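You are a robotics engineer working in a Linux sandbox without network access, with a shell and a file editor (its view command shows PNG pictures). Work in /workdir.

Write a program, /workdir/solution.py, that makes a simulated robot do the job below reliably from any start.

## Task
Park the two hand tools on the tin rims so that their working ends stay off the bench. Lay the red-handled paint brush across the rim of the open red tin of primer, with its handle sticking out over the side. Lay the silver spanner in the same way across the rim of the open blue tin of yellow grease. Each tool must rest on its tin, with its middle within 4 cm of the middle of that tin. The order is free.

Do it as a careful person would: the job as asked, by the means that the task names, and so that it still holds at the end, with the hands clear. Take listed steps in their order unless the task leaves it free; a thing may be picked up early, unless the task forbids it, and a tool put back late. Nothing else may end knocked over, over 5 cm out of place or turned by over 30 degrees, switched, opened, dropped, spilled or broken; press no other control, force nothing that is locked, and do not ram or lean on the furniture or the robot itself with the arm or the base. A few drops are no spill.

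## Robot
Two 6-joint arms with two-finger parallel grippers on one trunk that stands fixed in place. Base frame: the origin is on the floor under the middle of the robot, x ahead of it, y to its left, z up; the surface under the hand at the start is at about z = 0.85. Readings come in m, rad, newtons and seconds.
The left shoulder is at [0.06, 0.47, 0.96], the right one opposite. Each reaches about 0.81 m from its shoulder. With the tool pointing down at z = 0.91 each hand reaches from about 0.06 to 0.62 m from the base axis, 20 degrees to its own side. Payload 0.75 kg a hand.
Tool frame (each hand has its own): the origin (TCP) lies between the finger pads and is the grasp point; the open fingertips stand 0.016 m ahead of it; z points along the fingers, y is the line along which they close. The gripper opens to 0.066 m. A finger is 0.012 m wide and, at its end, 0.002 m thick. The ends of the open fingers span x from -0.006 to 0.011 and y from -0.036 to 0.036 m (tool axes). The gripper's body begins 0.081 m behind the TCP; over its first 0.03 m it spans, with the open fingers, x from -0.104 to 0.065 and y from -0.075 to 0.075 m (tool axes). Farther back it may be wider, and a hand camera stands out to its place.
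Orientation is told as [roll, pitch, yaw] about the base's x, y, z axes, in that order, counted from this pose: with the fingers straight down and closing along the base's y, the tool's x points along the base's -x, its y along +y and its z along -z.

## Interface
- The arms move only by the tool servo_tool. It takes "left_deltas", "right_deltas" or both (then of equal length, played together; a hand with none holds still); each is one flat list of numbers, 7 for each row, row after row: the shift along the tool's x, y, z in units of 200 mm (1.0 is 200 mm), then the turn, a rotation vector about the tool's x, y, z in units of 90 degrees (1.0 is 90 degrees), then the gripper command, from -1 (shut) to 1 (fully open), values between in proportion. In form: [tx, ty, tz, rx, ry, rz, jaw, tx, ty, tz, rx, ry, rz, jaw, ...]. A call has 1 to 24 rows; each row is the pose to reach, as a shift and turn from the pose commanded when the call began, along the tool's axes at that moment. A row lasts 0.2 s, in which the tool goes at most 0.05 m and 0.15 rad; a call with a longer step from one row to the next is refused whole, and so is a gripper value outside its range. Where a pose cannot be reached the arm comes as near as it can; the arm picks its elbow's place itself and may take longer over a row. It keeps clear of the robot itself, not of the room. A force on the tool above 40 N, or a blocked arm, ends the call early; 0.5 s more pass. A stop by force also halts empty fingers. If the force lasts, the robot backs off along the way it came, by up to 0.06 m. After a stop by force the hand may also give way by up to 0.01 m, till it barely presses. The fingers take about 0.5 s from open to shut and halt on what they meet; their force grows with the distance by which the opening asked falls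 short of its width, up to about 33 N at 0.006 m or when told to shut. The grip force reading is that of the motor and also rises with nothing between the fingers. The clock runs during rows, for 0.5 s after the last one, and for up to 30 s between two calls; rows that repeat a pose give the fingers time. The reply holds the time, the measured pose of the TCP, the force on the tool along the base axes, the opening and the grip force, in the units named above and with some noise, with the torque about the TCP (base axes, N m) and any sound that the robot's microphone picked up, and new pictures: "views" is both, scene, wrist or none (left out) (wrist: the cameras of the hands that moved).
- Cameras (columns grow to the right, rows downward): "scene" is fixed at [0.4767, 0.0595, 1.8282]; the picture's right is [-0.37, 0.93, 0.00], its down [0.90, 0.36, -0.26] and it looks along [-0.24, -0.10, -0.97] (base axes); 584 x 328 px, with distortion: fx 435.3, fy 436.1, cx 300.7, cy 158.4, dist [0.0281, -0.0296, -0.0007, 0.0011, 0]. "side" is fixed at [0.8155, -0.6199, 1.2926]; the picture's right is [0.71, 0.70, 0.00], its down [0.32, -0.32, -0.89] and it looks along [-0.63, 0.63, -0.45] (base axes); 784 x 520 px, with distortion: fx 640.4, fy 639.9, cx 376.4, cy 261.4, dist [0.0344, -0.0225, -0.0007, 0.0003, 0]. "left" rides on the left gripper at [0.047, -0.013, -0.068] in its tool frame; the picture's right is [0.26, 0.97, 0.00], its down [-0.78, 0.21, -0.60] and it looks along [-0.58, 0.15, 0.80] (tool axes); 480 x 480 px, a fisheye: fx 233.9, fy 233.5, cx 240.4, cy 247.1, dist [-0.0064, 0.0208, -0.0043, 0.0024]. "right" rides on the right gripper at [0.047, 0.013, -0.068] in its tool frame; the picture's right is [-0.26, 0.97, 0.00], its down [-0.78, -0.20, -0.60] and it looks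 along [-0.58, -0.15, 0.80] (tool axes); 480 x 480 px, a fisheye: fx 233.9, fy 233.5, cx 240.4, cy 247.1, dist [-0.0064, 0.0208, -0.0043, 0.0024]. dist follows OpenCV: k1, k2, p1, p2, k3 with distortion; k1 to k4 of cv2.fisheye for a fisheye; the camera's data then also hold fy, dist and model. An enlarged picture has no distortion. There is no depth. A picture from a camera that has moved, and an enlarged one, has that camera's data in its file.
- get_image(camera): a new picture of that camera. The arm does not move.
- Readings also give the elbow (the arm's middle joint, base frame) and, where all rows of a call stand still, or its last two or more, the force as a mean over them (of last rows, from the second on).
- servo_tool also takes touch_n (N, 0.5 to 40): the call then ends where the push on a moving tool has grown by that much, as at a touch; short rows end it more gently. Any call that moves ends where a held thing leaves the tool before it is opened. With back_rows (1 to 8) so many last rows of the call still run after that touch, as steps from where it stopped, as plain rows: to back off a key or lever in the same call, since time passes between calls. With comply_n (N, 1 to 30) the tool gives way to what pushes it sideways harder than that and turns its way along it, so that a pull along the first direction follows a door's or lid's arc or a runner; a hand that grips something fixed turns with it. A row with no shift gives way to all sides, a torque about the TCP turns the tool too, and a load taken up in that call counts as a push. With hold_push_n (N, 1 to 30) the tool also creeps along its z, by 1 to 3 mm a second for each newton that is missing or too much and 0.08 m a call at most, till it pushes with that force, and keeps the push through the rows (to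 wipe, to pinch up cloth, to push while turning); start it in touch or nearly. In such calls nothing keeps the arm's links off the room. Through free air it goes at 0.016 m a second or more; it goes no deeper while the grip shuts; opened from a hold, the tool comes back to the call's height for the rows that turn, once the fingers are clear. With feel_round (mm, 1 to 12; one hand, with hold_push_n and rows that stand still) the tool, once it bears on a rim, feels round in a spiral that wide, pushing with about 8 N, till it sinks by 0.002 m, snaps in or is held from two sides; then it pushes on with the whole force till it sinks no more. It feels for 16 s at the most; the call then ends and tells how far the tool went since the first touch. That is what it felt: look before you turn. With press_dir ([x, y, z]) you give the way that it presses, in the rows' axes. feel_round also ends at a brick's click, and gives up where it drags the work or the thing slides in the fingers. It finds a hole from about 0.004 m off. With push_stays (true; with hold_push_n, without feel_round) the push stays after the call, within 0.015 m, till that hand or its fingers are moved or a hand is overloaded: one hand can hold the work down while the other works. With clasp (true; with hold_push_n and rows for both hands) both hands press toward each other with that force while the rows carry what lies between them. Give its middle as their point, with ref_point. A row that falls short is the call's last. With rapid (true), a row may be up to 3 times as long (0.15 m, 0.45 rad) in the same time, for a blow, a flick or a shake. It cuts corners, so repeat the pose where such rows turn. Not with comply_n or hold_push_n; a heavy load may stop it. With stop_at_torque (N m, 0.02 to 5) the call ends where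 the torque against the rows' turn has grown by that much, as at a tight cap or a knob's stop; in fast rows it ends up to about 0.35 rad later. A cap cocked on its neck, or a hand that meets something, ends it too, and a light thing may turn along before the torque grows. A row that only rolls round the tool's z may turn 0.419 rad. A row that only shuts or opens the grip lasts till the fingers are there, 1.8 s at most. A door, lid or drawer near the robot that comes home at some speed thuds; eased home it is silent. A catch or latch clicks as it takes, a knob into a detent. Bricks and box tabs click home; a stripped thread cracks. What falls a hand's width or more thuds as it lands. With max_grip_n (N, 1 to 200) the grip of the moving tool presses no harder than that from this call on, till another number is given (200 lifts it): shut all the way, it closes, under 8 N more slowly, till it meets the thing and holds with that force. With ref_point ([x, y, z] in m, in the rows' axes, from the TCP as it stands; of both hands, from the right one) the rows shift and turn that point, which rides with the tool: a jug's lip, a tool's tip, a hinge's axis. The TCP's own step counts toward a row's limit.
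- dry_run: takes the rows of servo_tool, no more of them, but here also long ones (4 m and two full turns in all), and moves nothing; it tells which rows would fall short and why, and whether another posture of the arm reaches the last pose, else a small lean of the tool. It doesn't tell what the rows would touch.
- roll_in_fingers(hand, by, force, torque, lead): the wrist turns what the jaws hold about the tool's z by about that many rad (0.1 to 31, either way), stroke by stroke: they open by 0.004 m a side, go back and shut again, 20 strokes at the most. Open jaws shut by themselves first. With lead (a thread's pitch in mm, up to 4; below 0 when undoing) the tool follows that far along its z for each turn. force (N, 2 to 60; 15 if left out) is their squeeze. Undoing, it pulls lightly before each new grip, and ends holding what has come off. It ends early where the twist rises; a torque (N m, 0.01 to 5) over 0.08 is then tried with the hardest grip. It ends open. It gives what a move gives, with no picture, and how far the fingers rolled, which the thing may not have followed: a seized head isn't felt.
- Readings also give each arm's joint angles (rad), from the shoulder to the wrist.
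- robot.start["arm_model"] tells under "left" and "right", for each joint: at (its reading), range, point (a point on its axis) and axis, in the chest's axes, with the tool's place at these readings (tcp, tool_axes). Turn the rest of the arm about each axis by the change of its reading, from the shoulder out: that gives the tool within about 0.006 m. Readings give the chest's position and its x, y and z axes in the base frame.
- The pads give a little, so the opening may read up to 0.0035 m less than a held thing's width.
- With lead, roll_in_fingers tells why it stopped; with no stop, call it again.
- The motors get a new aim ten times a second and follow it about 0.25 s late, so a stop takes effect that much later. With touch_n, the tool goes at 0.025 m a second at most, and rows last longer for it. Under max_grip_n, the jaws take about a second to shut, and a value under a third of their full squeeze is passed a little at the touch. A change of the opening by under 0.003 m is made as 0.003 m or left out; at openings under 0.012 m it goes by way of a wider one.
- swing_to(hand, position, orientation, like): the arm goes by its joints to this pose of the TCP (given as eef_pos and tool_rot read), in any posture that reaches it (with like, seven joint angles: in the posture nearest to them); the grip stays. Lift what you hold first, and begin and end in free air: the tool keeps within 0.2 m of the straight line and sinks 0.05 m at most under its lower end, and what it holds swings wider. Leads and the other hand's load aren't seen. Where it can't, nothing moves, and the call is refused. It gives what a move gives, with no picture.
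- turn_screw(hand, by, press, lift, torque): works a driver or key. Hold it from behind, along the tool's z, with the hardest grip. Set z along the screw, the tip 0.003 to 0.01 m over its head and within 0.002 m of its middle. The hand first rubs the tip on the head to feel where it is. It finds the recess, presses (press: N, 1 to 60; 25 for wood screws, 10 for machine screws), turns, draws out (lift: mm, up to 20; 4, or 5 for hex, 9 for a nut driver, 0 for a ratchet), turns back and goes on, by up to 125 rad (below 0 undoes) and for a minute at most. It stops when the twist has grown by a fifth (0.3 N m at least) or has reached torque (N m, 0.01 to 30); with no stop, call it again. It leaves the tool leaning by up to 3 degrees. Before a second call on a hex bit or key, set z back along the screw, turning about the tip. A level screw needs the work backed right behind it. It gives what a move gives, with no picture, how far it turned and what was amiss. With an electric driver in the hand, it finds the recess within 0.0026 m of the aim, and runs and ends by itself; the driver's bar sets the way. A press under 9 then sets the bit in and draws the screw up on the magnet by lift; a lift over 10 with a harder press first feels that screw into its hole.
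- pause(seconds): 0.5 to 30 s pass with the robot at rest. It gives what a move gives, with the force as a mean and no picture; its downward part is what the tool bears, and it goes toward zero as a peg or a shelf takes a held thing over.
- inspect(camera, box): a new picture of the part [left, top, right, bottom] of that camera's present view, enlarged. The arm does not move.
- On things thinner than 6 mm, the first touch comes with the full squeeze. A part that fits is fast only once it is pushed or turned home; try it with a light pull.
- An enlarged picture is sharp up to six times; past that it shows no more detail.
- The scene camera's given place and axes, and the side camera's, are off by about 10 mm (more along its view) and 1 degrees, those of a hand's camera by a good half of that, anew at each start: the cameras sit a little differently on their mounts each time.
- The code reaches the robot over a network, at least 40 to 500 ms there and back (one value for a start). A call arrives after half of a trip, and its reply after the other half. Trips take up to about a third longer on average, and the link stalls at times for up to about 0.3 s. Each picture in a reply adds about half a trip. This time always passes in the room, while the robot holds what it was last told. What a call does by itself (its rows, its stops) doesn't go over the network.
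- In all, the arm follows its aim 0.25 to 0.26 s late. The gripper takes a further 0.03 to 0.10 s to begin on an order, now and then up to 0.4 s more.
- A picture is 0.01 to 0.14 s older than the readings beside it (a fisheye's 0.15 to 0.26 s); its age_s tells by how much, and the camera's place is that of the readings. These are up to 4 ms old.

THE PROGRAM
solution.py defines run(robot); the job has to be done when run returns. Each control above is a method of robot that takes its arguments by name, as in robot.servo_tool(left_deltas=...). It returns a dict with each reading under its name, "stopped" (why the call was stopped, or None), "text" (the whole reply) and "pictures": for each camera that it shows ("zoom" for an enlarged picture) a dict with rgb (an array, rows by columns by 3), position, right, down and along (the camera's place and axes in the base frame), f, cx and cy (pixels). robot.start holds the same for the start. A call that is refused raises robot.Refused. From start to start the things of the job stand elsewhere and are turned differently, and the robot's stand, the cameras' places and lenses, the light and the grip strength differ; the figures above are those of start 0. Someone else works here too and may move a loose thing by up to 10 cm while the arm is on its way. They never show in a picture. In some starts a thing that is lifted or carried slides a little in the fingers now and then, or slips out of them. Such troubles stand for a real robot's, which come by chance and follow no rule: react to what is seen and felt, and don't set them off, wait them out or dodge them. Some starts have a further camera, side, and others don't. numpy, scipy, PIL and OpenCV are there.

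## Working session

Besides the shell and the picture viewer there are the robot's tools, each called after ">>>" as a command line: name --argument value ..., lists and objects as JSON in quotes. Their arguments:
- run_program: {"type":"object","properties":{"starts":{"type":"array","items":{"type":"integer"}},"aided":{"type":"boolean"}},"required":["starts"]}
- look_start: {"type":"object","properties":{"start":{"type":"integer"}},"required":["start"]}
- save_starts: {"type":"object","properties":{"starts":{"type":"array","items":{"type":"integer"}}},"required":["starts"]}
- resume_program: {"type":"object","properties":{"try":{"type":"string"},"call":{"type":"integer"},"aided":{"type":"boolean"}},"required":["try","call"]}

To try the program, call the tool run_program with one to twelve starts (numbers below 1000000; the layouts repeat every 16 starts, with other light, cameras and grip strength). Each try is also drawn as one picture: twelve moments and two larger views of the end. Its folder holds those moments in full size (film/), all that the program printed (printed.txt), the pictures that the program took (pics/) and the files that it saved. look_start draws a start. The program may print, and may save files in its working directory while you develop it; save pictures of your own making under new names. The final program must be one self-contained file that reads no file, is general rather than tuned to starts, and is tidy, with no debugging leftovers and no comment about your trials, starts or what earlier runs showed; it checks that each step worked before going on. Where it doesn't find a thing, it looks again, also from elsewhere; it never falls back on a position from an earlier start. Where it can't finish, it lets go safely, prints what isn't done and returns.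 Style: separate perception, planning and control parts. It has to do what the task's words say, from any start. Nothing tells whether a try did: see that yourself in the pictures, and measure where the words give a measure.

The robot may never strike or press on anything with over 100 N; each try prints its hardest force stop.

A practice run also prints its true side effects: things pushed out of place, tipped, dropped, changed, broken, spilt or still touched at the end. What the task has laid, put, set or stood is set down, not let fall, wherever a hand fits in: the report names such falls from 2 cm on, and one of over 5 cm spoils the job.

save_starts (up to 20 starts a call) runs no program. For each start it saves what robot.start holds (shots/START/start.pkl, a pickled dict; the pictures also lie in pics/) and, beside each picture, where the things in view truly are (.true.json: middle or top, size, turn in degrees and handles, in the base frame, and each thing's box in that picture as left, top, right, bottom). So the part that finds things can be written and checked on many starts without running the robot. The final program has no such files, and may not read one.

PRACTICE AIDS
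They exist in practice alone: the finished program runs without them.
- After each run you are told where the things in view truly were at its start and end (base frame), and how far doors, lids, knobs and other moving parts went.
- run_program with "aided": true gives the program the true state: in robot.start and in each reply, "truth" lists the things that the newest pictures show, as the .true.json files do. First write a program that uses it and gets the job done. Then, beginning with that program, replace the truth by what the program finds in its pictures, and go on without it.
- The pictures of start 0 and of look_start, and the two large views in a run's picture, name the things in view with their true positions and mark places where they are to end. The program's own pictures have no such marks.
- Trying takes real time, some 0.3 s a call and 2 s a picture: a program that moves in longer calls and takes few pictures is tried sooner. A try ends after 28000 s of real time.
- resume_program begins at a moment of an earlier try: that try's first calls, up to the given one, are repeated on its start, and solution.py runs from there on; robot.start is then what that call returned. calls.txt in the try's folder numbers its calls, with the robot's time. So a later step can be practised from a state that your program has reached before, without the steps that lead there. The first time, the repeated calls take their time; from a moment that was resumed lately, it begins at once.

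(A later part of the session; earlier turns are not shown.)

View /workdir/dev/m_scene0.png

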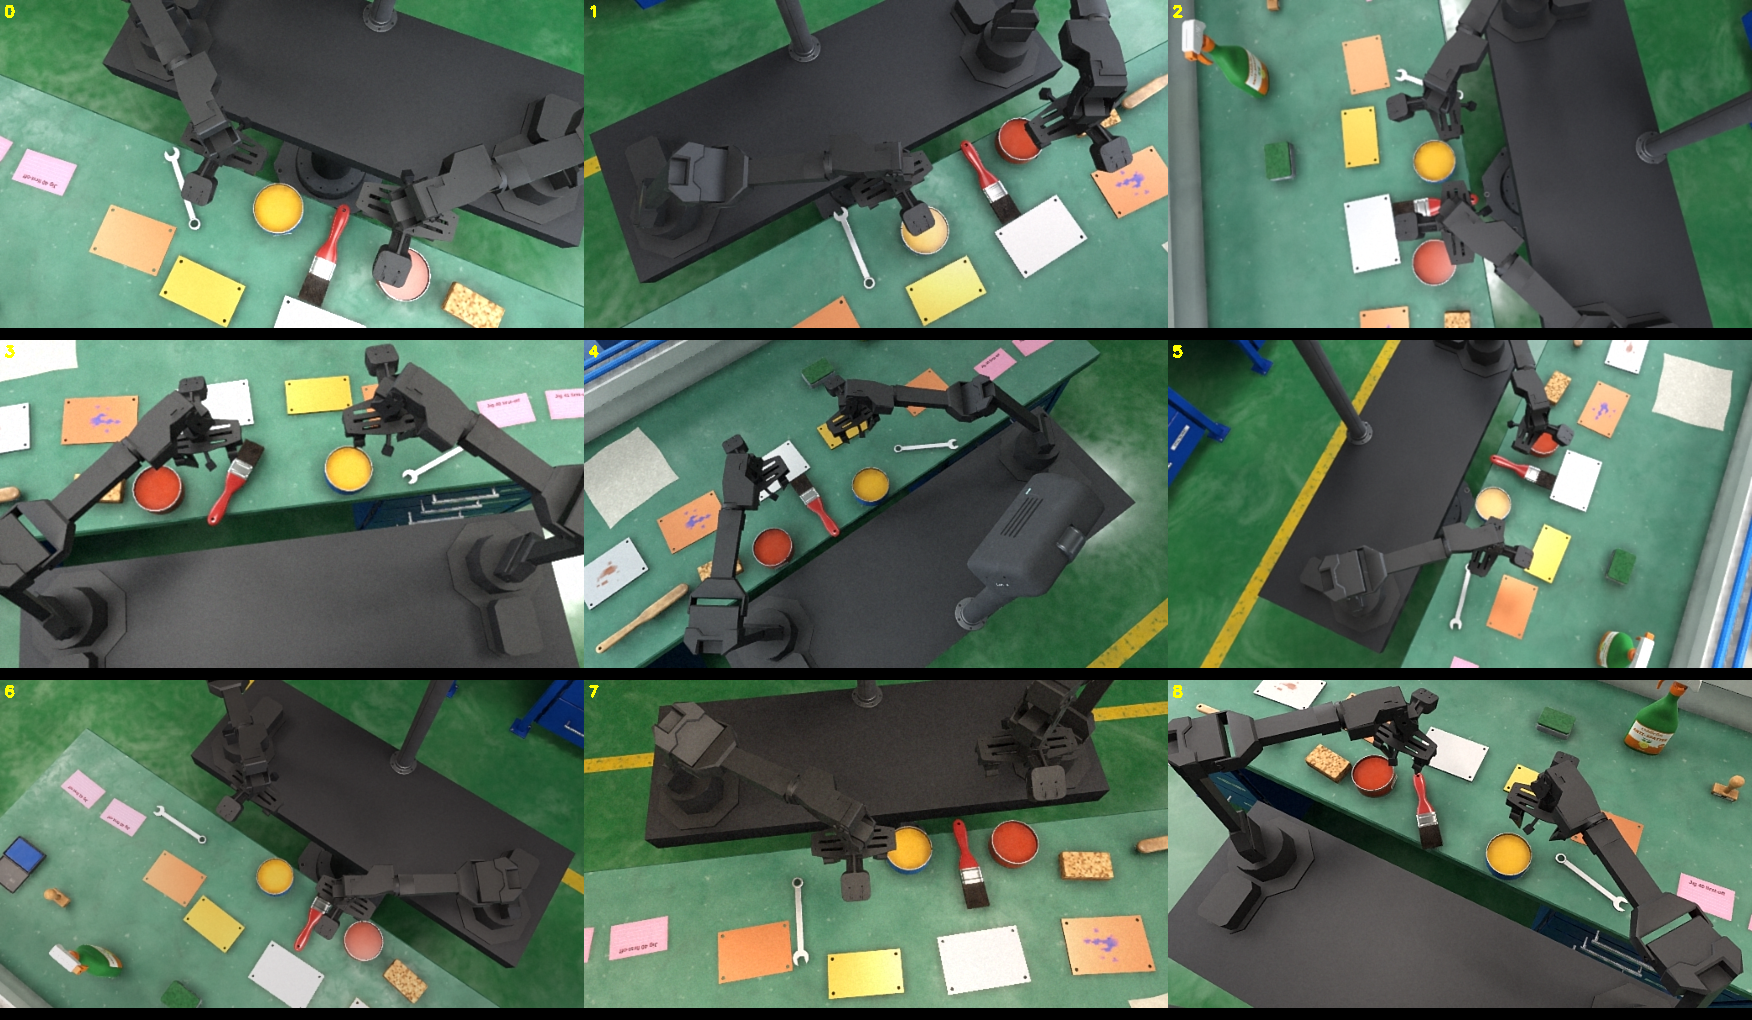

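View /workdir/dev/m_scene1.png

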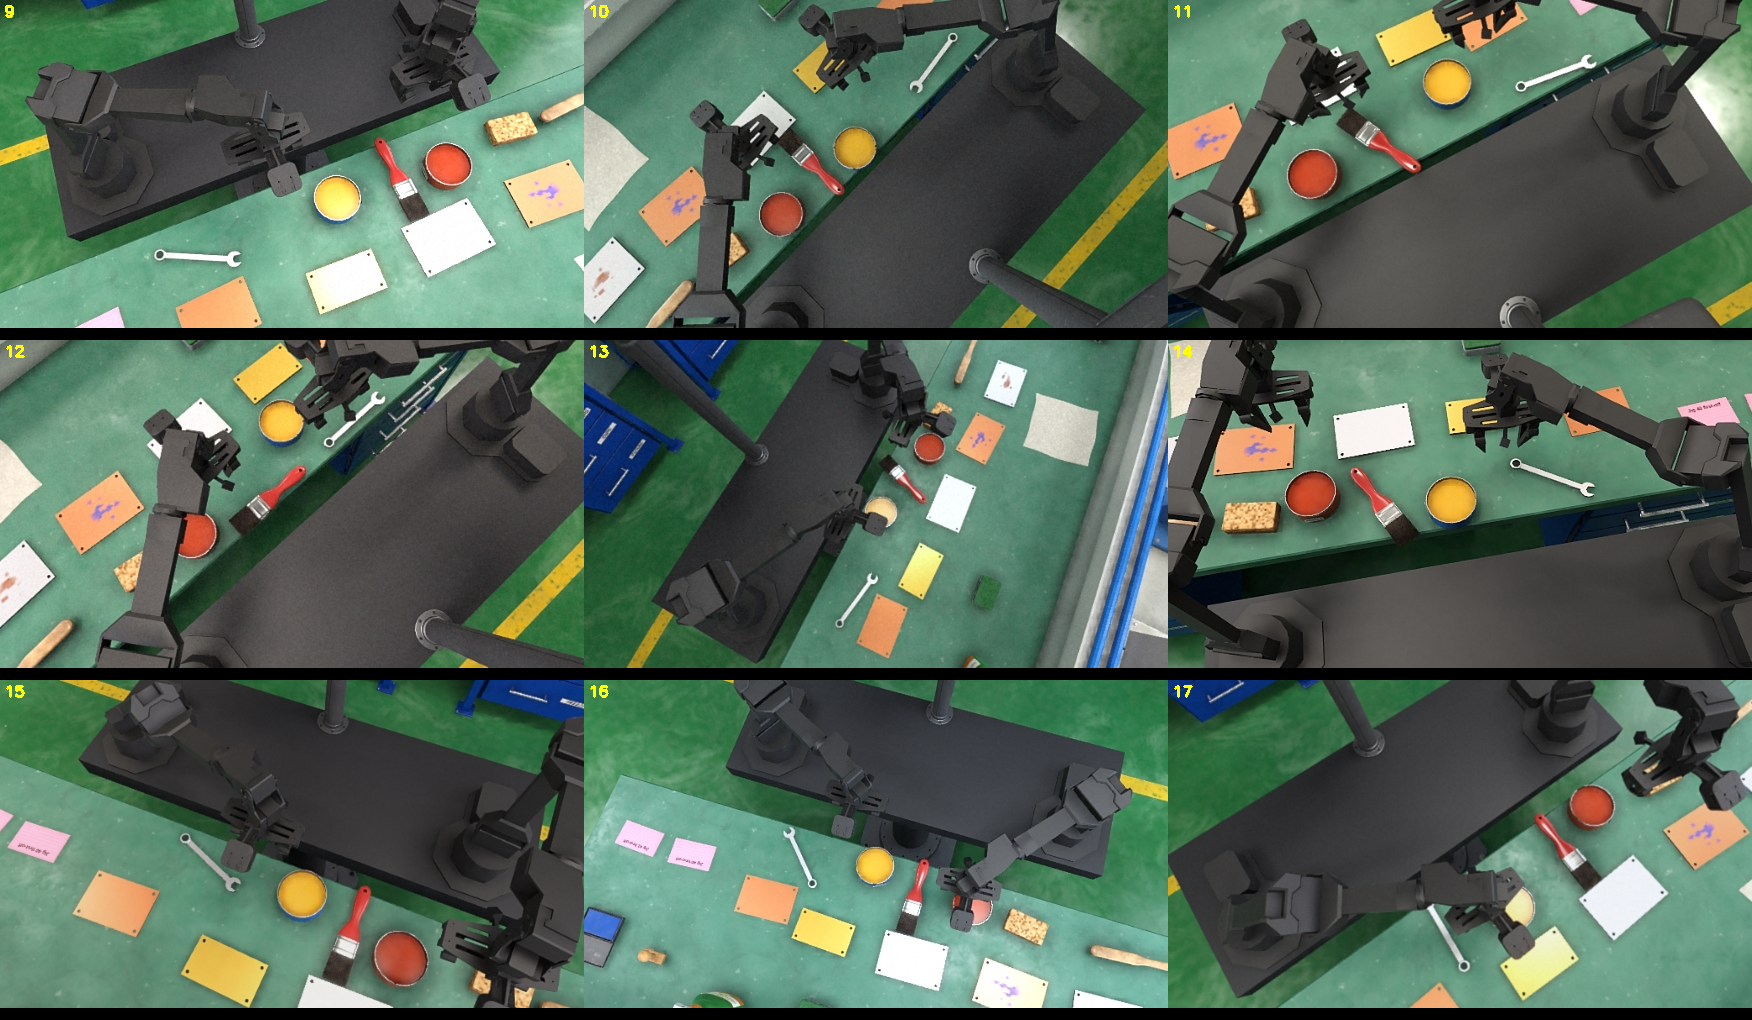

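View /workdir/dev/m_left0.png

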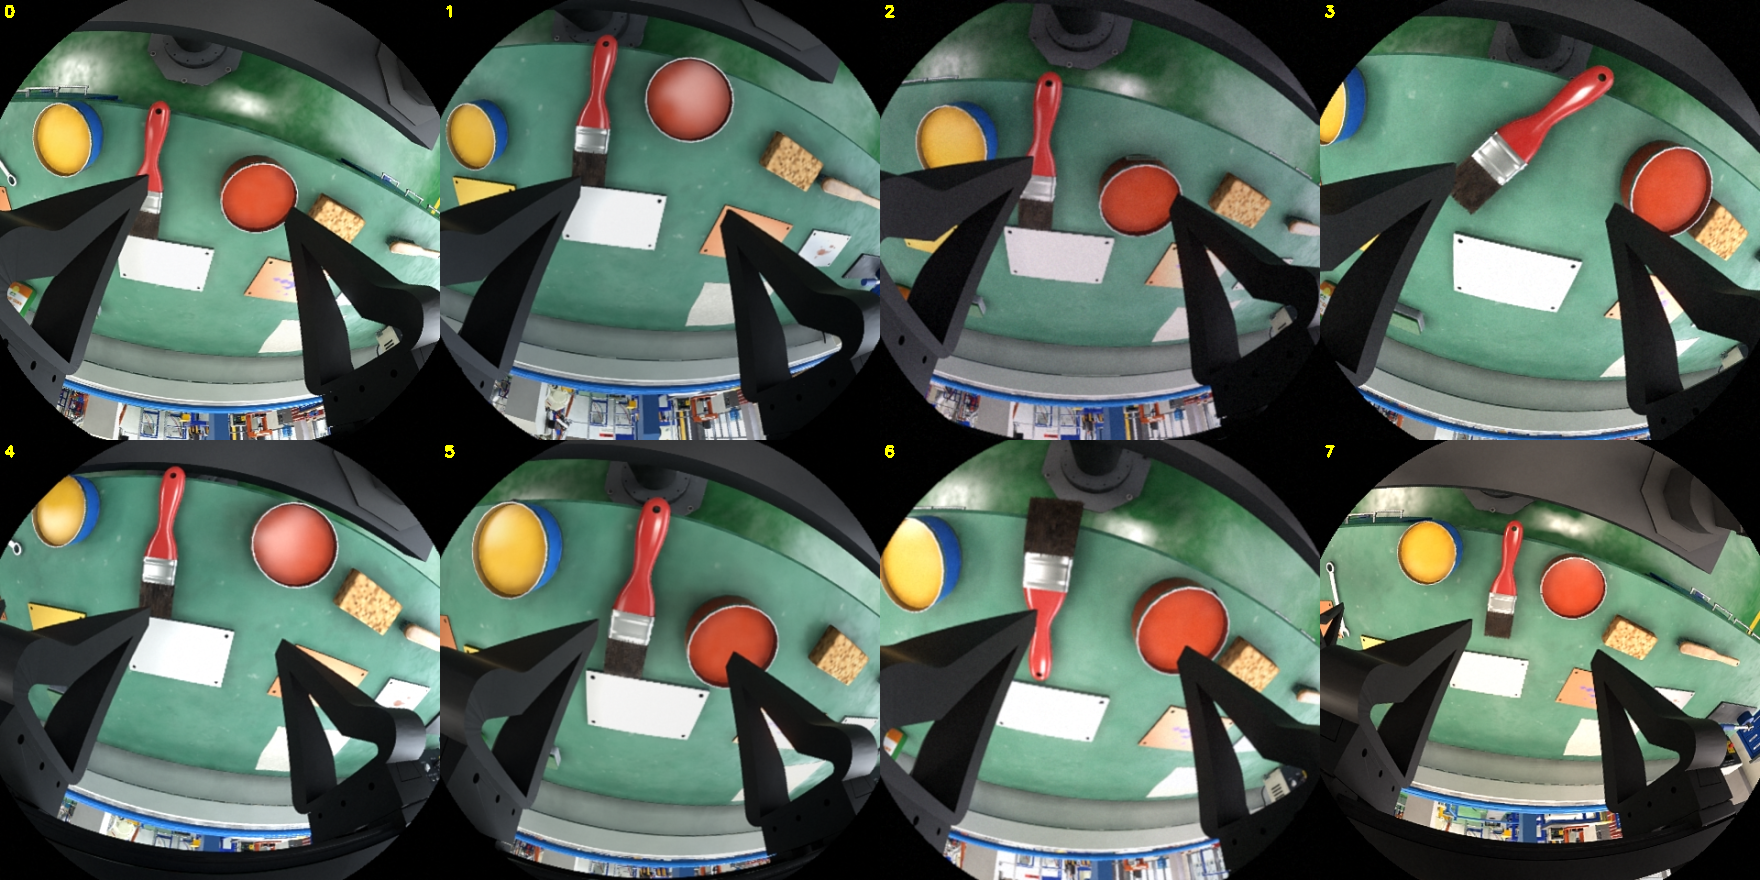

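View /workdir/dev/m_right0.png

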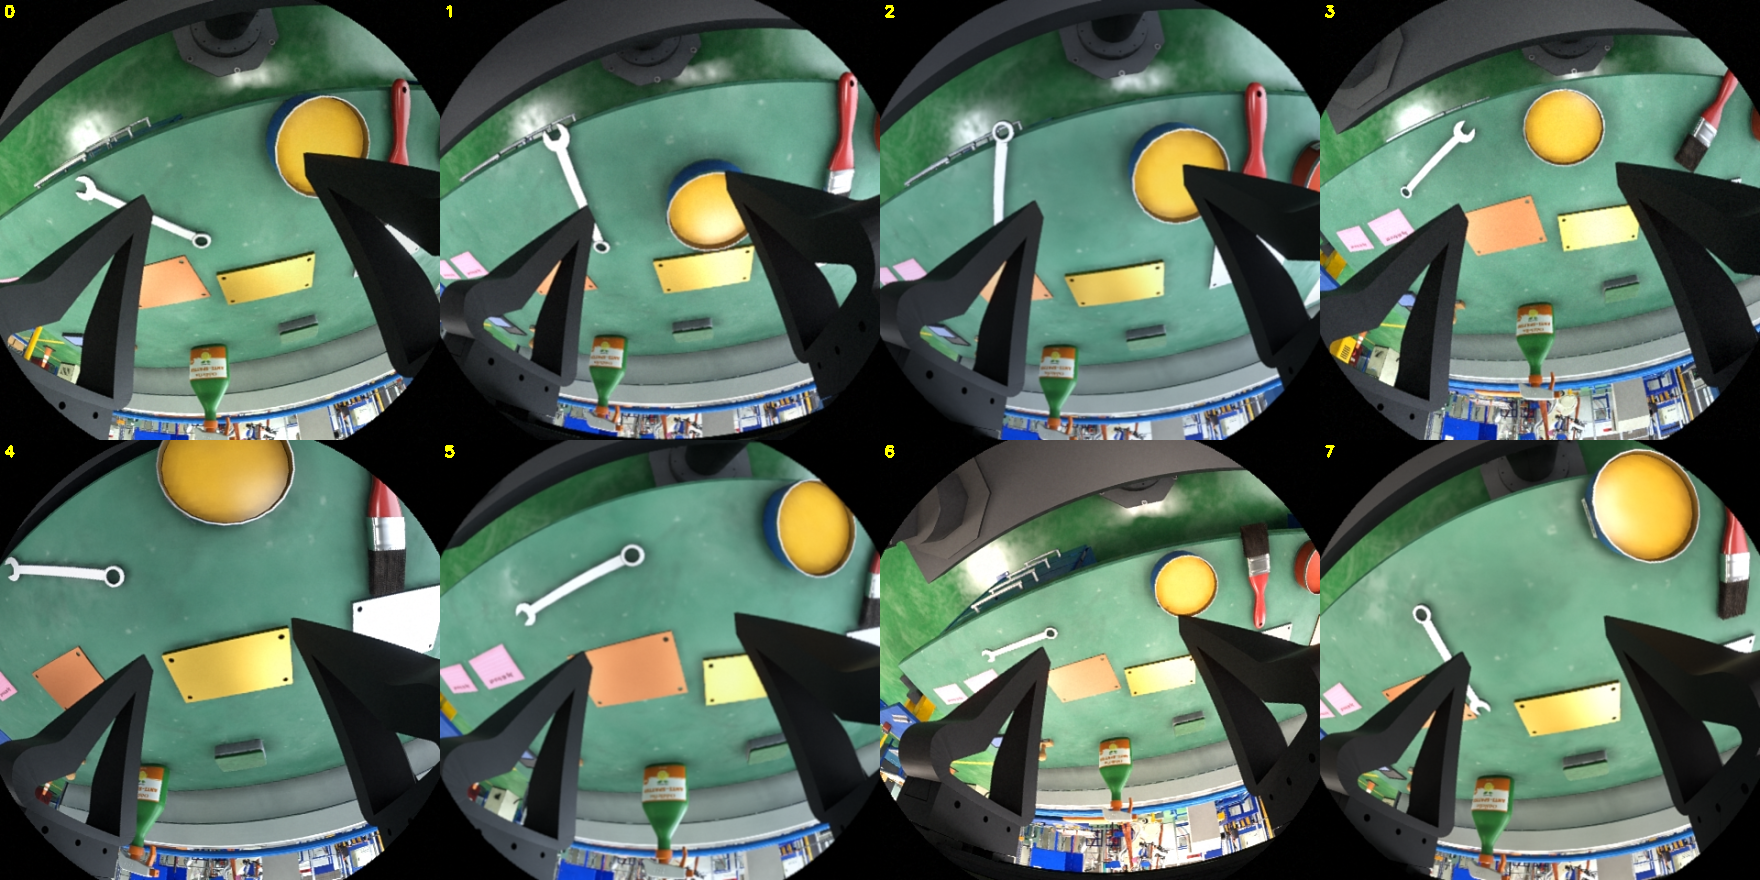

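View /workdir/dev/m_side0.png

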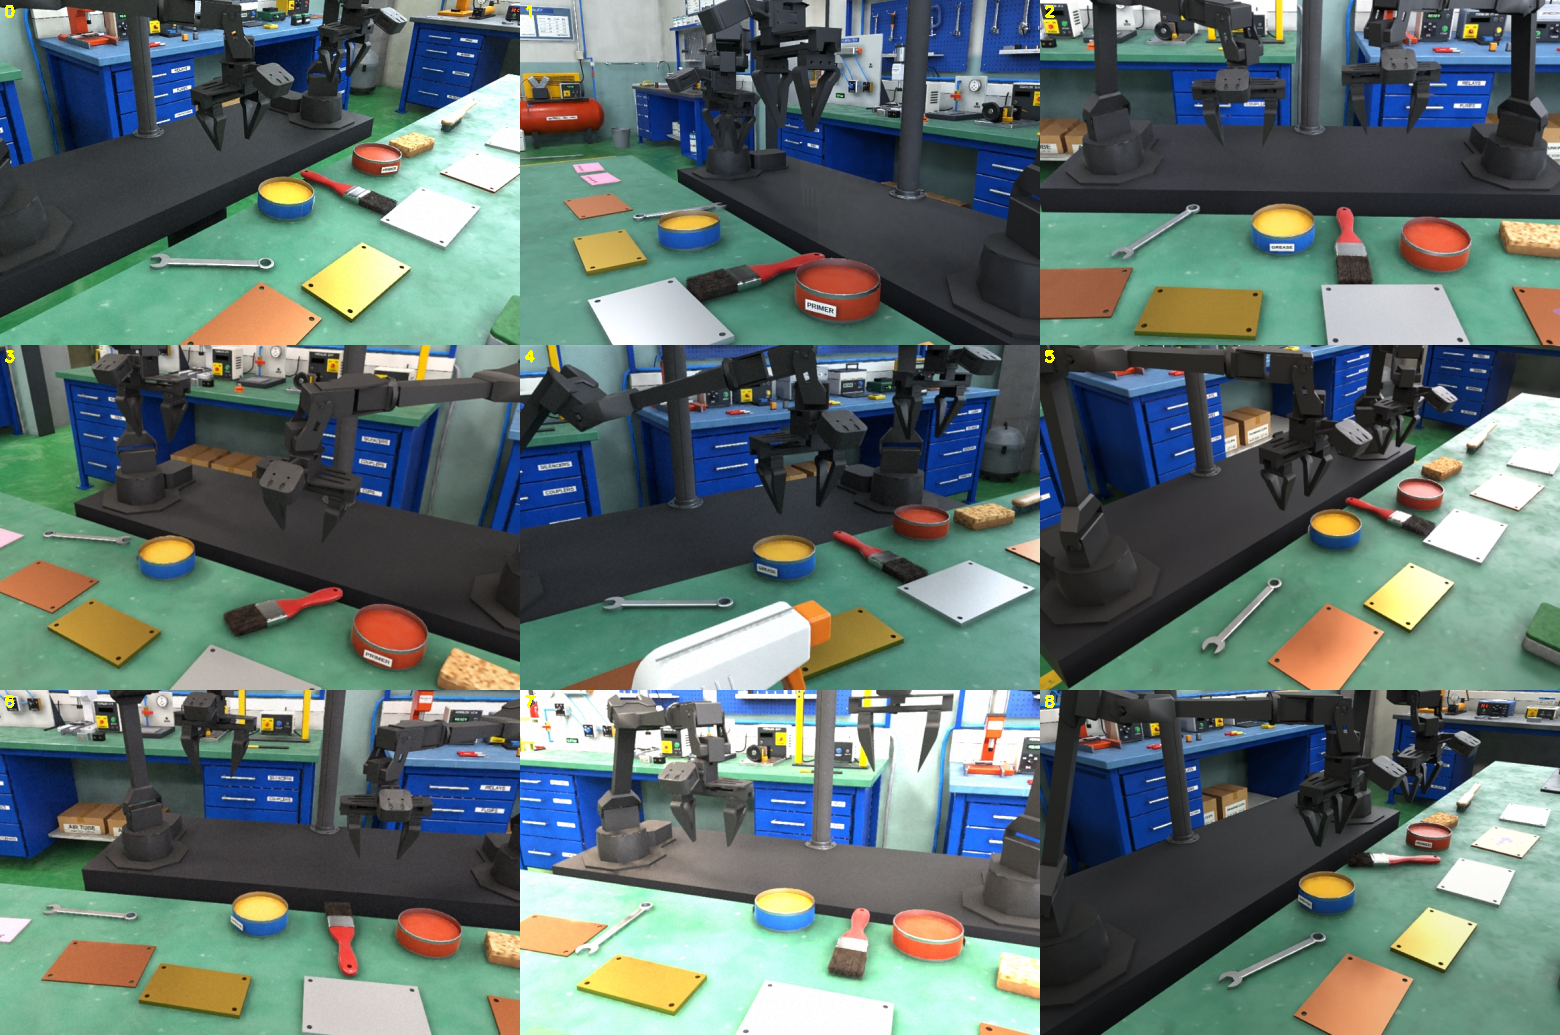

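```bash
cd /workdir; cat > dev/common.py <<'E'
import pickle,json,glob,numpy as np,cv2
from scipy.spatial.transform import Rotation as Rot
from scipy.optimize import least_squares
def load(s): return pickle.load(open(f'/workdir/shots/{s}/start.pkl','rb'))
def truth(s,cam): return json.load(open(f'/workdir/shots/{s}/pics/000_{cam}.true.json'))['things']
def camR(p):
    R=np.array([p['right'],p['down'],p['along']],float).T
    u,_,v=np.linalg.svd(R); return u@v
def proj(p,P,R=None,t=None):
    R=camR(p) if R is None else R; t=np.array(p['position']) if t is None else t
    q=(np.asarray(P)-t)@R
    d=p.get('dist',[0]*5); fy=p.get('fy',p['f'])
    if p.get('model')=='fisheye':
        r=np.hypot(q[...,0],q[...,1])+1e-12; th=np.arctan2(r,q[...,2])
        td=th*(1+d[0]*th**2+d[1]*th**4+d[2]*th**6+d[3]*th**8)
        x=q[...,0]/r*td;y=q[...,1]/r*td
    else:
        a=q[...,0]/q[...,2];b=q[...,1]/q[...,2];r2=a*a+b*b
        k=1+d[0]*r2+d[1]*r2**2+d[4]*r2**3
        x=a*k+2*d[2]*a*b+d[3]*(r2+2*a*a);y=b*k+d[2]*(r2+2*b*b)+2*d[3]*a*b
    return np.stack([p['cx']+p['f']*x,p['cy']+fy*y],-1)
def corners(t):
    s=np.array(t['size'])/2
    c=np.array([[i,j,k] for i in(-1,1) for j in(-1,1) for k in(-1,1)])*s
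    return Rot.from_euler('z',t['yaw'],degrees=True).apply(c)+t['centre']
def fit_true(p,things,verbose=False):
    H,W=p['rgb'].shape[:2]
    th=[t for t in things if 'box' in t and 'size' in t and t.get('tilt',0)==0]
    R0=camR(p);t0=np.array(p['position'])
    def res(x):
        R=Rot.from_rotvec(x[:3]).as_matrix()@R0; out=[]
        for t in th:
            u=proj(p,corners(t),R,t0+x[3:])
            b=np.r_[u.min(0),u.max(0)]
            for i in range(4):
                if 1<t['box'][i]<(W,H,W,H)[i]-2: out.append(b[i]-t['box'][i])
        return np.array(out)
    r=least_squares(res,np.zeros(6),loss='soft_l1',x_scale=[.01]*3+[.003]*3)
    return Rot.from_rotvec(r.x[:3]).as_matrix()@R0,t0+r.x[3:],r.x,r.fun
E
cat > /tmp/a.py <<'E'
import sys; sys.path.insert(0,'/workdir/dev')
from common import *
np.set_printoptions(precision=1,suppress=True,linewidth=200)
for cam in('left','right','scene'):
  for s in range(12):
    d=load(s);p=d['pictures'][cam]
    R,t,x,f=fit_true(p,truth(s,cam))
    print(cam,s,'rot',np.degrees(x[:3]),'dt',x[3:]*1000,'rms %.1f'%np.sqrt(np.mean(f**2)),len(f),p['f'],p['cx'],p['cy'])
E
python3 /tmp/a.py; cat shots/0/pics/000_left.true.json
```

```text
left 0 rot [ 0.2  3.6 -0.1] dt [10.6  8.2  9.4] rms 7.8 30 233.9 240.4 247.1
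left 1 rot [ 3.1 -0.5 -2.6] dt [ 3.1  3.4 -2.3] rms 12.5 32 233.9 240.4 247.1
left 2 rot [ 2.1 -0.  -2.3] dt [16.2  3.6  3.9] rms 7.5 31 233.9 240.4 247.1
left 3 rot [-1.9  8.7  4.4] dt [ 22.  -13.   15.3] rms 14.0 30 233.9 240.4 247.1
left 4 rot [-3.7 -2.4 -3.1] dt [-8.6  5.   6.7] rms 8.9 34 233.9 240.4 247.1
left 5 rot [-2.6  1.7 -0.8] dt [-6.2 -3.1  6.8] rms 16.5 33 233.9 240.4 247.1
left 6 rot [2.1 0.8 2.8] dt [ 13.4 -13.9  -1.1] rms 8.2 25 233.9 240.4 247.1
left 7 rot [ 0.8 -2.5 -0.2] dt [-7.2  1.5 15. ] rms 9.9 30 233.9 240.4 247.1
left 8 rot [ 2.1  0.3 -4.3] dt [10.7 11.7  9.9] rms 11.9 22 233.9 240.4 247.1
left 9 rot [-6.3 -2.6  3.6] dt [-12.5  24.9  17.5] rms 13.0 30 233.9 240.4 247.1
left 10 rot [ -1.6 -12.4  -2.2] dt [-44.5  -0.8 -20.7] rms 13.0 23 233.9 240.4 247.1
left 11 rot [-1.  -0.5  4. ] dt [13.7 14.9 -0.5] rms 9.5 28 233.9 240.4 247.1
right 0 rot [ 4.7  1.2 -0.3] dt [ 10.9 -15.8   5.1] rms 12.7 27 233.9 240.4 247.1
right 1 rot [ 3.9 -1.7  0.6] dt [ -2.2 -16.1   7.7] rms 21.9 26 233.9 240.4 247.1
right 2 rot [ 5.4 -3.1  0.6] dt [ -8.1 -27.4  -9. ] rms 16.2 27 233.9 240.4 247.1
right 3 rot [-0.9  7.2 -0.6] dt [57.9 18.4 35.2] rms 18.0 29 233.9 240.4 247.1
right 4 rot [ 2.   3.7 -1. ] dt [14.1 -2.7 15.5] rms 17.1 21 233.9 240.4 247.1
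right 5 rot [-1.7 -1.1  1.2] dt [ -2.6   3.5 -12.1] rms 17.1 28 233.9 240.4 247.1
right 6 rot [-3.6 -3.3 -5.9] dt [-4.9 29.   7.7] rms 11.4 32 233.9 240.4 247.1
right 7 rot [ 1.4  0.6 -1.9] dt [ 0.3 -6.7  1.3] rms 21.6 24 233.9 240.4 247.1
right 8 rot [1.8 1.9 0.1] dt [-4.3  6.2 12. ] rms 10.9 26 233.9 240.4 247.1
right 9 rot [ 1.6  2.5 -0.2] dt [ 4.1 -4.1 14.2] rms 10.9 27 233.9 240.4 247.1
right 10 rot [0.3 1.8 2.7] dt [-0.  -3.3 15.6] rms 13.8 27 233.9 240.4 247.1
right 11 rot [ 2.3  3.5 -1.6] dt [-3.9 -5.   7.6] rms 7.4 32 233.9 240.4 247.1
scene 0 rot [-0.8  4.2  0.2] dt [62.5  6.9  3.2] rms 5.0 29 435.3 300.7 158.4
scene 1 rot [-2.8  5.3  0.6] dt [87.6 39.3 38.8] rms 5.2 33 385.8 300.7 158.4
scene 2 rot [2.7 3.5 1.4] dt [ 63.4 -34.2  43.4] rms 3.2 34 359.8 300.7 158.4
scene 3 rot [-4.8  3.1 -1.6] dt [45.2 89.8 77.3] rms 8.3 36 450.5 300.7 158.4
scene 4 rot [ 1.6 -1.   0.5] dt [-41.2  -8.9   7.5] rms 5.7 36 450.5 300.7 158.4
scene 5 rot [-0.4  2.2  0.2] dt [55.9 15.8 28. ] rms 4.0 39 423.2 300.7 158.4
scene 6 rot [ 1.5  9.  -0.4] dt [201.9 -28.8 -10.8] rms 7.7 34 450.5 300.7 158.4
scene 7 rot [-0.3  1.3  0.8] dt [29.7  6.7 -7.4] rms 3.1 32 398.3 300.7 158.4
scene 8 rot [-1.  -0.1 -0.8] dt [  3.4  31.4 -13.3] rms 7.8 36 398.2 300.7 158.4
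scene 9 rot [-0.4  2.7  1.3] dt [23.3 10.5 -4.2] rms 2.8 31 410.9 300.7 158.4
scene 10 rot [ 5.1 19.7  0.1] dt [373.2 -90.5  72.6] rms 8.9 35 375.4 300.7 158.4
scene 11 rot [0.6 0.2 0.2] dt [ 6.2 -0.8 11.7] rms 7.3 38 435.2 300.7 158.4
{"time_s": 0.0, "things": [{"name": "paint brush", "centre": [0.403, 0.089, 0.858], "size": [0.22, 0.051, 0.017], "yaw": 0.0, "tilt": 0, "foot_top_z": [0.85, 0.867], "handles": [[0.339, 0.089, 0.858]], "box": [140, 108, 187, 262]}, {"name": "open primer tin", "centre": [0.384, 0.25, 0.87], "size": [0.111, 0.111, 0.04], "yaw": 62.0, "tilt": 0, "foot_top_z": [0.85, 0.89], "box": [240, 169, 326, 255]}, {"name": "seventeen millimetre spanner", "centre": [0.389, -0.269, 0.854], "size": [0.202, 0.035, 0.008], "yaw": -137.0, "tilt": 0, "foot_top_z": [0.85, 0.857], "box": [-30, 119, 35, 212]}, {"name": "open grease tin", "centre": [0.355, -0.046, 0.87], "size": [0.111, 0.111, 0.04], "yaw": 121.0, "tilt": 0, "foot_top_z": [0.85, 0.89], "box": [26, 95, 124, 201]}, {"name": "bronze slide plate", "centre": [0.575, -0.131, 0.854], "size": [0.16, 0.09, 0.008], "yaw": -92.0, "tilt": 0, "foot_top_z": [0.85, 0.858]}, {"name": "spatter shield", "centre": [0.535, -0.32, 0.851], "size": [0.16, 0.11, 0.003], "yaw": -87.0, "tilt": 0, "foot_top_z": [0.85, 0.853], "box": [-31, 187, 17, 233]}, {"name": "sanding block", "centre": [0.395, 0.409, 0.865], "size": [0.11, 0.062, 0.03], "yaw": -98.0, "tilt": 0, "foot_top_z": [0.85, 0.88], "box": [334, 210, 399, 266]}, {"name": "bare stop plate", "centre": [0.575, 0.129, 0.854], "size": [0.18, 0.12, 0.008], "yaw": -88.0, "tilt": 0, "foot_top_z": [0.85, 0.858], "box": [128, 254, 234, 318]}, {"name": "oversprayed earth plate", "centre": [0.575, 0.409, 0.852], "size": [0.18, 0.12, 0.005], "yaw": -94.0, "tilt": 0, "foot_top_z":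 [0.85, 0.855], "box": [266, 277, 362, 333]}]}
```

```bash
cd /workdir; python3 - <<'E'
import re
s=open('dev/common.py').read()
s=s.replace("""    return Rot.from_euler('z',t['yaw'],degrees=True).apply(c)+t['centre']""","""    if 'tin' not in t['name']:
        c=Rot.from_euler('z',t['yaw'],degrees=True).apply(c)
        c=np.array([[i,j,k] for i in(-1,1) for j in(-1,1) for k in(-1,1)])*np.abs(c).max(0)
    return c+t['centre']""")
s=s.replace("and t.get('tilt',0)==0]","and t.get('tilt',0)==0 and any(k in t['name'] for k in ('tin','plate','shield','block','card','note'))]")
open('dev/common.py','w').write(s)
E
python3 /tmp/a.py
```

```text
left 0 rot [2.9 1.3 2.8] dt [ -0.3 -21.3  -0.9] rms 7.0 23 233.9 240.4 247.1
left 1 rot [ 4.1 -0.6 -1.6] dt [  2.2 -10.4   2.7] rms 7.4 25 233.9 240.4 247.1
left 2 rot [ 3.5  0.5 -0.6] dt [21.1 -9.7  7.7] rms 8.5 24 233.9 240.4 247.1
left 3 rot [-4.1 10.3  3.6] dt [29.6 -0.6 22.6] rms 16.3 26 233.9 240.4 247.1
left 4 rot [-3.   0.5 -0.1] dt [ 13.7 -12.1  20.4] rms 10.8 27 233.9 240.4 247.1
left 5 rot [-2.1  1.9  0.4] dt [ -0.9 -11.   10.3] rms 18.0 27 233.9 240.4 247.1
left 6 rot [5.3 0.4 3.7] dt [  6.5 -44.   -2.4] rms 11.6 21 233.9 240.4 247.1
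left 7 rot [ 2.6 -3.8  0.7] dt [-19.8 -13.3  14. ] rms 10.5 23 233.9 240.4 247.1
left 8 rot [ 2.5  0.9 -4.9] dt [ 7.4  4.7 20. ] rms 3.5 19 233.9 240.4 247.1
left 9 rot [-2.  -5.3  5.2] dt [-24.1 -11.6   1.4] rms 13.3 23 233.9 240.4 247.1
left 10 rot [  0.4 -10.6  -0.6] dt [-34.  -10.2 -19.7] rms 12.7 20 233.9 240.4 247.1
left 11 rot [0.1 3.5 5. ] dt [34.6 -9.2 19.8] rms 12.4 25 233.9 240.4 247.1
right 0 rot [ 5.4  0.3 -0. ] dt [ 12.5 -20.3  -4.9] rms 11.8 19 233.9 240.4 247.1
right 1 rot [ 1.1 -0.2 -1.9] dt [-20.9   0.   30.1] rms 21.5 19 233.9 240.4 247.1
right 2 rot [3.6 2.1 2.2] dt [  7.6 -27.    7.4] rms 10.6 19 233.9 240.4 247.1
right 3 rot [-1.7  9.9 -0.4] dt [65.3 14.5 56.6] rms 18.6 22 233.9 240.4 247.1
right 4 rot [ 2.9 -4.3 -0.5] dt [ -8.1  -8.  -14.3] rms 15.7 16 233.9 240.4 247.1
right 5 rot [-4.  -6.6 -1.4] dt [-17.   22.2 -39. ] rms 17.7 21 233.9 240.4 247.1
right 6 rot [-0.5 -3.9 -4.9] dt [-14.2 -10.2  10.6] rms 12.1 24 233.9 240.4 247.1
right 7 rot [ 1.6 -3.5 -2.8] dt [-19.   -2.5 -12.9] rms 22.1 18 233.9 240.4 247.1
right 8 rot [4.5 3.7 1.6] dt [  0.1 -14.   29.7] rms 11.4 19 233.9 240.4 247.1
right 9 rot [3.  5.8 0. ] dt [ 15.7 -22.4  37.2] rms 10.2 19 233.9 240.4 247.1
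right 10 rot [ 0.4 -5.1  1.4] dt [-36.4  -4.3  -0.1] rms 9.7 21 233.9 240.4 247.1
right 11 rot [ 5.2  6.9 -0.7] dt [ 10.7 -26.8  31.5] rms 8.9 24 233.9 240.4 247.1
scene 0 rot [-1.4  4.   0.1] dt [55.9 16.  13.4] rms 5.7 21 435.3 300.7 158.4
scene 1 rot [-2.7  7.   0.9] dt [117.6  35.1  52. ] rms 6.8 25 385.8 300.7 158.4
scene 2 rot [3.2 1.3 2.2] dt [ 22.5 -46.5  41.6] rms 3.3 26 359.8 300.7 158.4
scene 3 rot [-1.9  0.9  0.4] dt [10.3 18.4 42.6] rms 10.1 28 450.5 300.7 158.4
scene 4 rot [3.4 2.7 1.1] dt [ 27.1 -57.9  79.9] rms 7.6 28 450.5 300.7 158.4
scene 5 rot [-2.5  5.4 -0.3] dt [127.1  63.   65. ] rms 4.3 31 423.2 300.7 158.4
scene 6 rot [ 1.7 15.6 -0.4] dt [355.  -36.2 -35.1] rms 9.5 26 450.5 300.7 158.4
scene 7 rot [0.3 0.7 0.8] dt [21.2 -2.6  3.3] rms 3.1 24 398.3 300.7 158.4
scene 8 rot [-2.1 -2.2 -2.8] dt [-55.5  64.6 -11.1] rms 8.8 28 398.2 300.7 158.4
scene 9 rot [0.2 4.9 1.8] dt [65.9  0.8 -1. ] rms 4.7 23 410.9 300.7 158.4
scene 10 rot [ 5.6 29.2  0.6] dt [ 560.7 -112.3   80.6] rms 11.5 27 375.4 300.7 158.4
scene 11 rot [ 4.2 -7.6  2. ] dt [-131.   -82.1  -45.5] rms 9.3 30 435.2 300.7 158.4
```

```bash
cd /workdir; cat > solution.py <<'E'
import numpy as np, pickle, os
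from scipy.spatial.transform import Rotation as Rot
np.set_printoptions(precision=4,suppress=True,linewidth=200)
R0=np.diag([-1.,1,-1])
def rot(rpy): return Rot.from_euler('xyz',rpy).as_matrix()@R0
LOG=[]
class Arm:
    def __init__(s,robot,side):
        s.robot=robot;s.side=side;s.r=robot.start
        s.p=np.array(s.r[side+'_eef_pos']);s.R=rot(s.r[side+'_tool_rot']);s.jaw=1
    def move(s,p=None,R=None,jaw=None,step=0.03,hold=0,tag='',**kw):
        p=s.p if p is None else np.array(p,float);R=s.R if R is None else R
        if jaw is not None:s.jaw=jaw
        d=s.R.T@(p-s.p);w=Rot.from_matrix(s.R.T@R).as_rotvec()
        n=int(max(1,np.ceil(np.linalg.norm(d)/step),np.ceil(np.linalg.norm(w)/0.14)))
        rows=[]
        for i in list(range(1,n+1))+[n]*hold: rows+=list(d*i/n/0.2)+list(w*i/n/(np.pi/2))+[s.jaw]
        r=s.robot.servo_tool(**{s.side+'_deltas':[float(v) for v in rows]},**kw)
        s.p=p;s.R=R;s.r=r;LOG.append((tag,s.side,p,R,r))
        m=np.array(r[s.side+'_eef_pos']);Rm=rot(r[s.side+'_tool_rot'])
        print(tag,'t',r['time'],'cmd',p,'err',(m-p)*1000,'rot',np.degrees(Rot.from_matrix(Rm@R.T).as_rotvec()).round(2),'F',r[s.side+'_ft_force'],'w',r[s.side+'_width'],r[s.side+'_gripper_force'],r['stopped'])
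        return r
def run(robot):
    print(os.getcwd())
    T={t['name']:t for t in robot.start['truth']} if isinstance(robot.start['truth'],list) else robot.start['truth']
    print(list(T))
    for side,name,tin in(('right','seventeen millimetre spanner','open grease tin'),('left','paint brush','open primer tin')):
        a=Arm(robot,side)
        c=np.array(T[name]['centre']);yaw=np.radians((T[name]['yaw']+90)%180-90)
        R=rot([0,0,yaw])
        r=a.move([c[0],c[1],1.02],R,hold=2,tag='above',views='wrist')
        print(r['text'])
        r=a.move([c[0],c[1],0.94],R,hold=2,tag='low',views='wrist')
        LOG.append(('zoom',side,0,0,robot.inspect(camera=side,box=[120,20,360,260])))
        a.move([c[0],c[1],0.895],R,jaw=0.3 if side=='right' else 1,hold=2,tag='low',views='wrist')
        for z in np.arange(0.89,0.855,-0.004):
            a.move([c[0],c[1],z],R,hold=1,tag='down')
        a.move(hold=1,tag='bottom',views='both')
        LOG.append(('zoom',side,0,0,robot.get_image(camera='side')))
        a.move([c[0],c[1],0.866],R,hold=1,tag='ease')
        r=a.move(jaw=-1,hold=2,tag='shut',views='wrist')
        print(r['text'])
        r=a.move([c[0],c[1],0.93],R,step=0.015,hold=2,tag='lift',views='wrist')
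        print([t for t in r['truth'] if t['name']==name])
        g=np.array(T[tin]['centre'])
        r=a.move([g[0],g[1],0.935],R,step=0.02,hold=2,tag='over',views='wrist')
        print([t for t in r['truth'] if t['name']==name])
        r=a.move([g[0],g[1],0.895],R,step=0.005,hold=0,tag='touch',views='wrist',touch_n=4)
        print(r['text'])
        print([t for t in r['truth'] if t['name']==name])
        r=a.move(hold=2,tag='still')
        r=a.move(jaw=0.2,hold=2,tag='open',views='wrist')
        r=a.move(a.p+[0,0,0.12],hold=2,tag='up',views='wrist')
        print([t for t in r['truth'] if t['name']==name])
    pickle.dump(LOG,open('log.pkl','wb'))
E
```

```text
(no output)
```

>>> run_program --starts '[0]' --aided true

```text
start 0: the program ran to its end; ended at 70 s after 46 calls; force stops 0; side effects: paint brush lies in primer tin, not on its rim; picture: runs/002_start0/film.png
truly, at the start (base frame, m): paint brush middle [0.403, 0.089, 0.858], turned 0.0 degrees; open primer tin middle [0.384, 0.25, 0.87], turned 62.0 degrees; seventeen millimetre spanner middle [0.389, -0.269, 0.854], turned -137.0 degrees; open grease tin middle [0.355, -0.046, 0.87], turned 121.0 degrees; bronze slide plate middle [0.575, -0.131, 0.854], turned -92.0 degrees; spatter shield middle [0.535, -0.32, 0.851], turned -87.0 degrees; sanding block middle [0.395, 0.409, 0.865], turned -98.0 degrees; bare stop plate middle [0.575, 0.129, 0.854], turned -88.0 degrees; oversprayed earth plate middle [0.575, 0.409, 0.852], turned -94.0 degrees
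truly, at the end (base frame, m): paint brush middle [0.392, 0.092, 0.858], turned -2.0 degrees; open primer tin middle [0.384, 0.25, 0.87], turned 62.0 degrees; seventeen millimetre spanner middle [0.35, -0.041, 0.892], turned -139.0 degrees; open grease tin middle [0.355, -0.046, 0.87], turned 121.0 degrees; sanding block middle [0.395, 0.409, 0.865], turned -98.0 degrees; bare stop plate middle [0.575, 0.129, 0.854], turned -88.0 degrees; oversprayed earth plate middle [0.575, 0.409, 0.852], turned -94.0 degrees; bronze slide plate middle [0.575, -0.131, 0.854], turned -92.0 degrees; spatter shield middle [0.535, -0.32, 0.851], turned -87.0 degrees
truly, parts that move: screws drawer slides from 0 (shut) to 464 (open) mm: 0 at the start, 0 to 0 on the way, 0 at the end; bolts drawer slides from 0 (shut) to 464 (open) mm: 0 at the start, 0 to 0 on the way, 0 at the end
.1 cmd [0.403 0.089 0.93 ] err [ -2.1   0.  -18.2] rot [ 1.61  1.31 -0.3 ] F [-1.1, 1.0, -8.6] w 0.0 24.5 None
[{'name': 'paint brush', 'centre': [0.392, 0.092, 0.858], 'size': [0.22, 0.051, 0.017], 'yaw': -2.0, 'tilt': 0, 'foot_top_z': [0.85, 0.867], 'handles': [[0.328, 0.093, 0.858]]}]
over t 62.2 cmd [0.384 0.25  0.935] err [ 0.4 -2.3 -6.4] rot [ 0.57  0.8  -0.18] F [14.0, -9.9, -0.3] w 0.0 24.8 None
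[{'name': 'paint brush', 'centre': [0.392, 0.092, 0.858], 'size': [0.22, 0.051, 0.017], 'yaw': -2.0, 'tilt': 0, 'foot_top_z': [0.85, 0.867], 'handles': [[0.328, 0.093, 0.858]]}]
touch t 64.4 cmd [0.384 0.25  0.895] err [-0.8 -0.7 22.6] rot [ 0.    0.29 -0.29] F [-7.6, 5.5, -4.8] w 0.0 24.8 stopped in row 6 (left hand): the force on the tool changed by as much as was asked; the commanded pose now lies on the row's line, as far along as the tool got
time: 64.4
left_eef_pos: [0.3832, 0.2493, 0.9176]
left_tool_rot: [0.0, 0.005, -0.005]
left_ft_force: [-7.6, 5.5, -4.8]
left_ft_torque: [-0.13, -0.29, 0.0]
left_width: 0.0
left_gripper_force: 24.8
left_joint angles: [0.599, 0.204, 0.0, 1.794, 0.003, 1.147, 0.592]
left_elbow: [0.1591, 0.403, 1.2421]
right_eef_pos: [0.3544, -0.0472, 1.0554]
right_tool_rot: [-0.004, 0.005, 0.754]
right_ft_force: [-6.0, -8.5, -4.5]
right_ft_torque: [-0.09, 0.12, 0.03]
right_width: 0.0393
right_gripper_force: 0.0
right_joint angles: [0.963, 0.667, 0.0, 0.576, -0.002, 1.906, 0.208]
right_elbow: [0.1931, -0.279, 1.1589]
left joints allow a turn about the tool's z of: [3.665, -2.443]
chest position: [-0.0001, 0.0002, 0.9598]
chest axes: [[1.0, 0.0, 0.0], [0.0, 1.0, 0.0], [0.0, 0.0, 1.0]]
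stopped in row 6 (left hand): the force on the tool changed by as much as was asked; the commanded pose now lies on the row's line, as far along as the tool got
[{'name': 'paint brush', 'centre': [0.392, 0.092, 0.858], 'size': [0.22, 0.051, 0.017], 'yaw': -2.0, 'tilt': 0, 'foot_top_z': [0.85, 0.867], 'handles': [[0.328, 0.093, 0.858]]}]
still t 65.9 cmd [0.384 0.25  0.895] err [-0.5 -0.8 22.9] rot [ 0.    0.23 -0.29] F [-7.0, 3.5, -3.4] w 0.0 24.8 None
open t 67.5 cmd [0.384 0.25  0.895] err [-0.4 -0.9 23. ] rot [ 0.    0.29 -0.17] F [-6.7, 4.4, -2.9] w 0.04 0.0 None
up t 69.8 cmd [0.384 0.25  1.015] err [ 1.2  0.2 14.1] rot [ 0.69  1.49 -0.3 ] F [-0.3, -0.6, -7.4] w 0.04 0.0 None
[{'name': 'paint brush', 'centre': [0.392, 0.092, 0.858], 'size': [0.22, 0.051, 0.017], 'yaw': -2.0, 'tilt': 0, 'foot_top_z': [0.85, 0.867], 'handles': [[0.328, 0.093, 0.858]]}]
```

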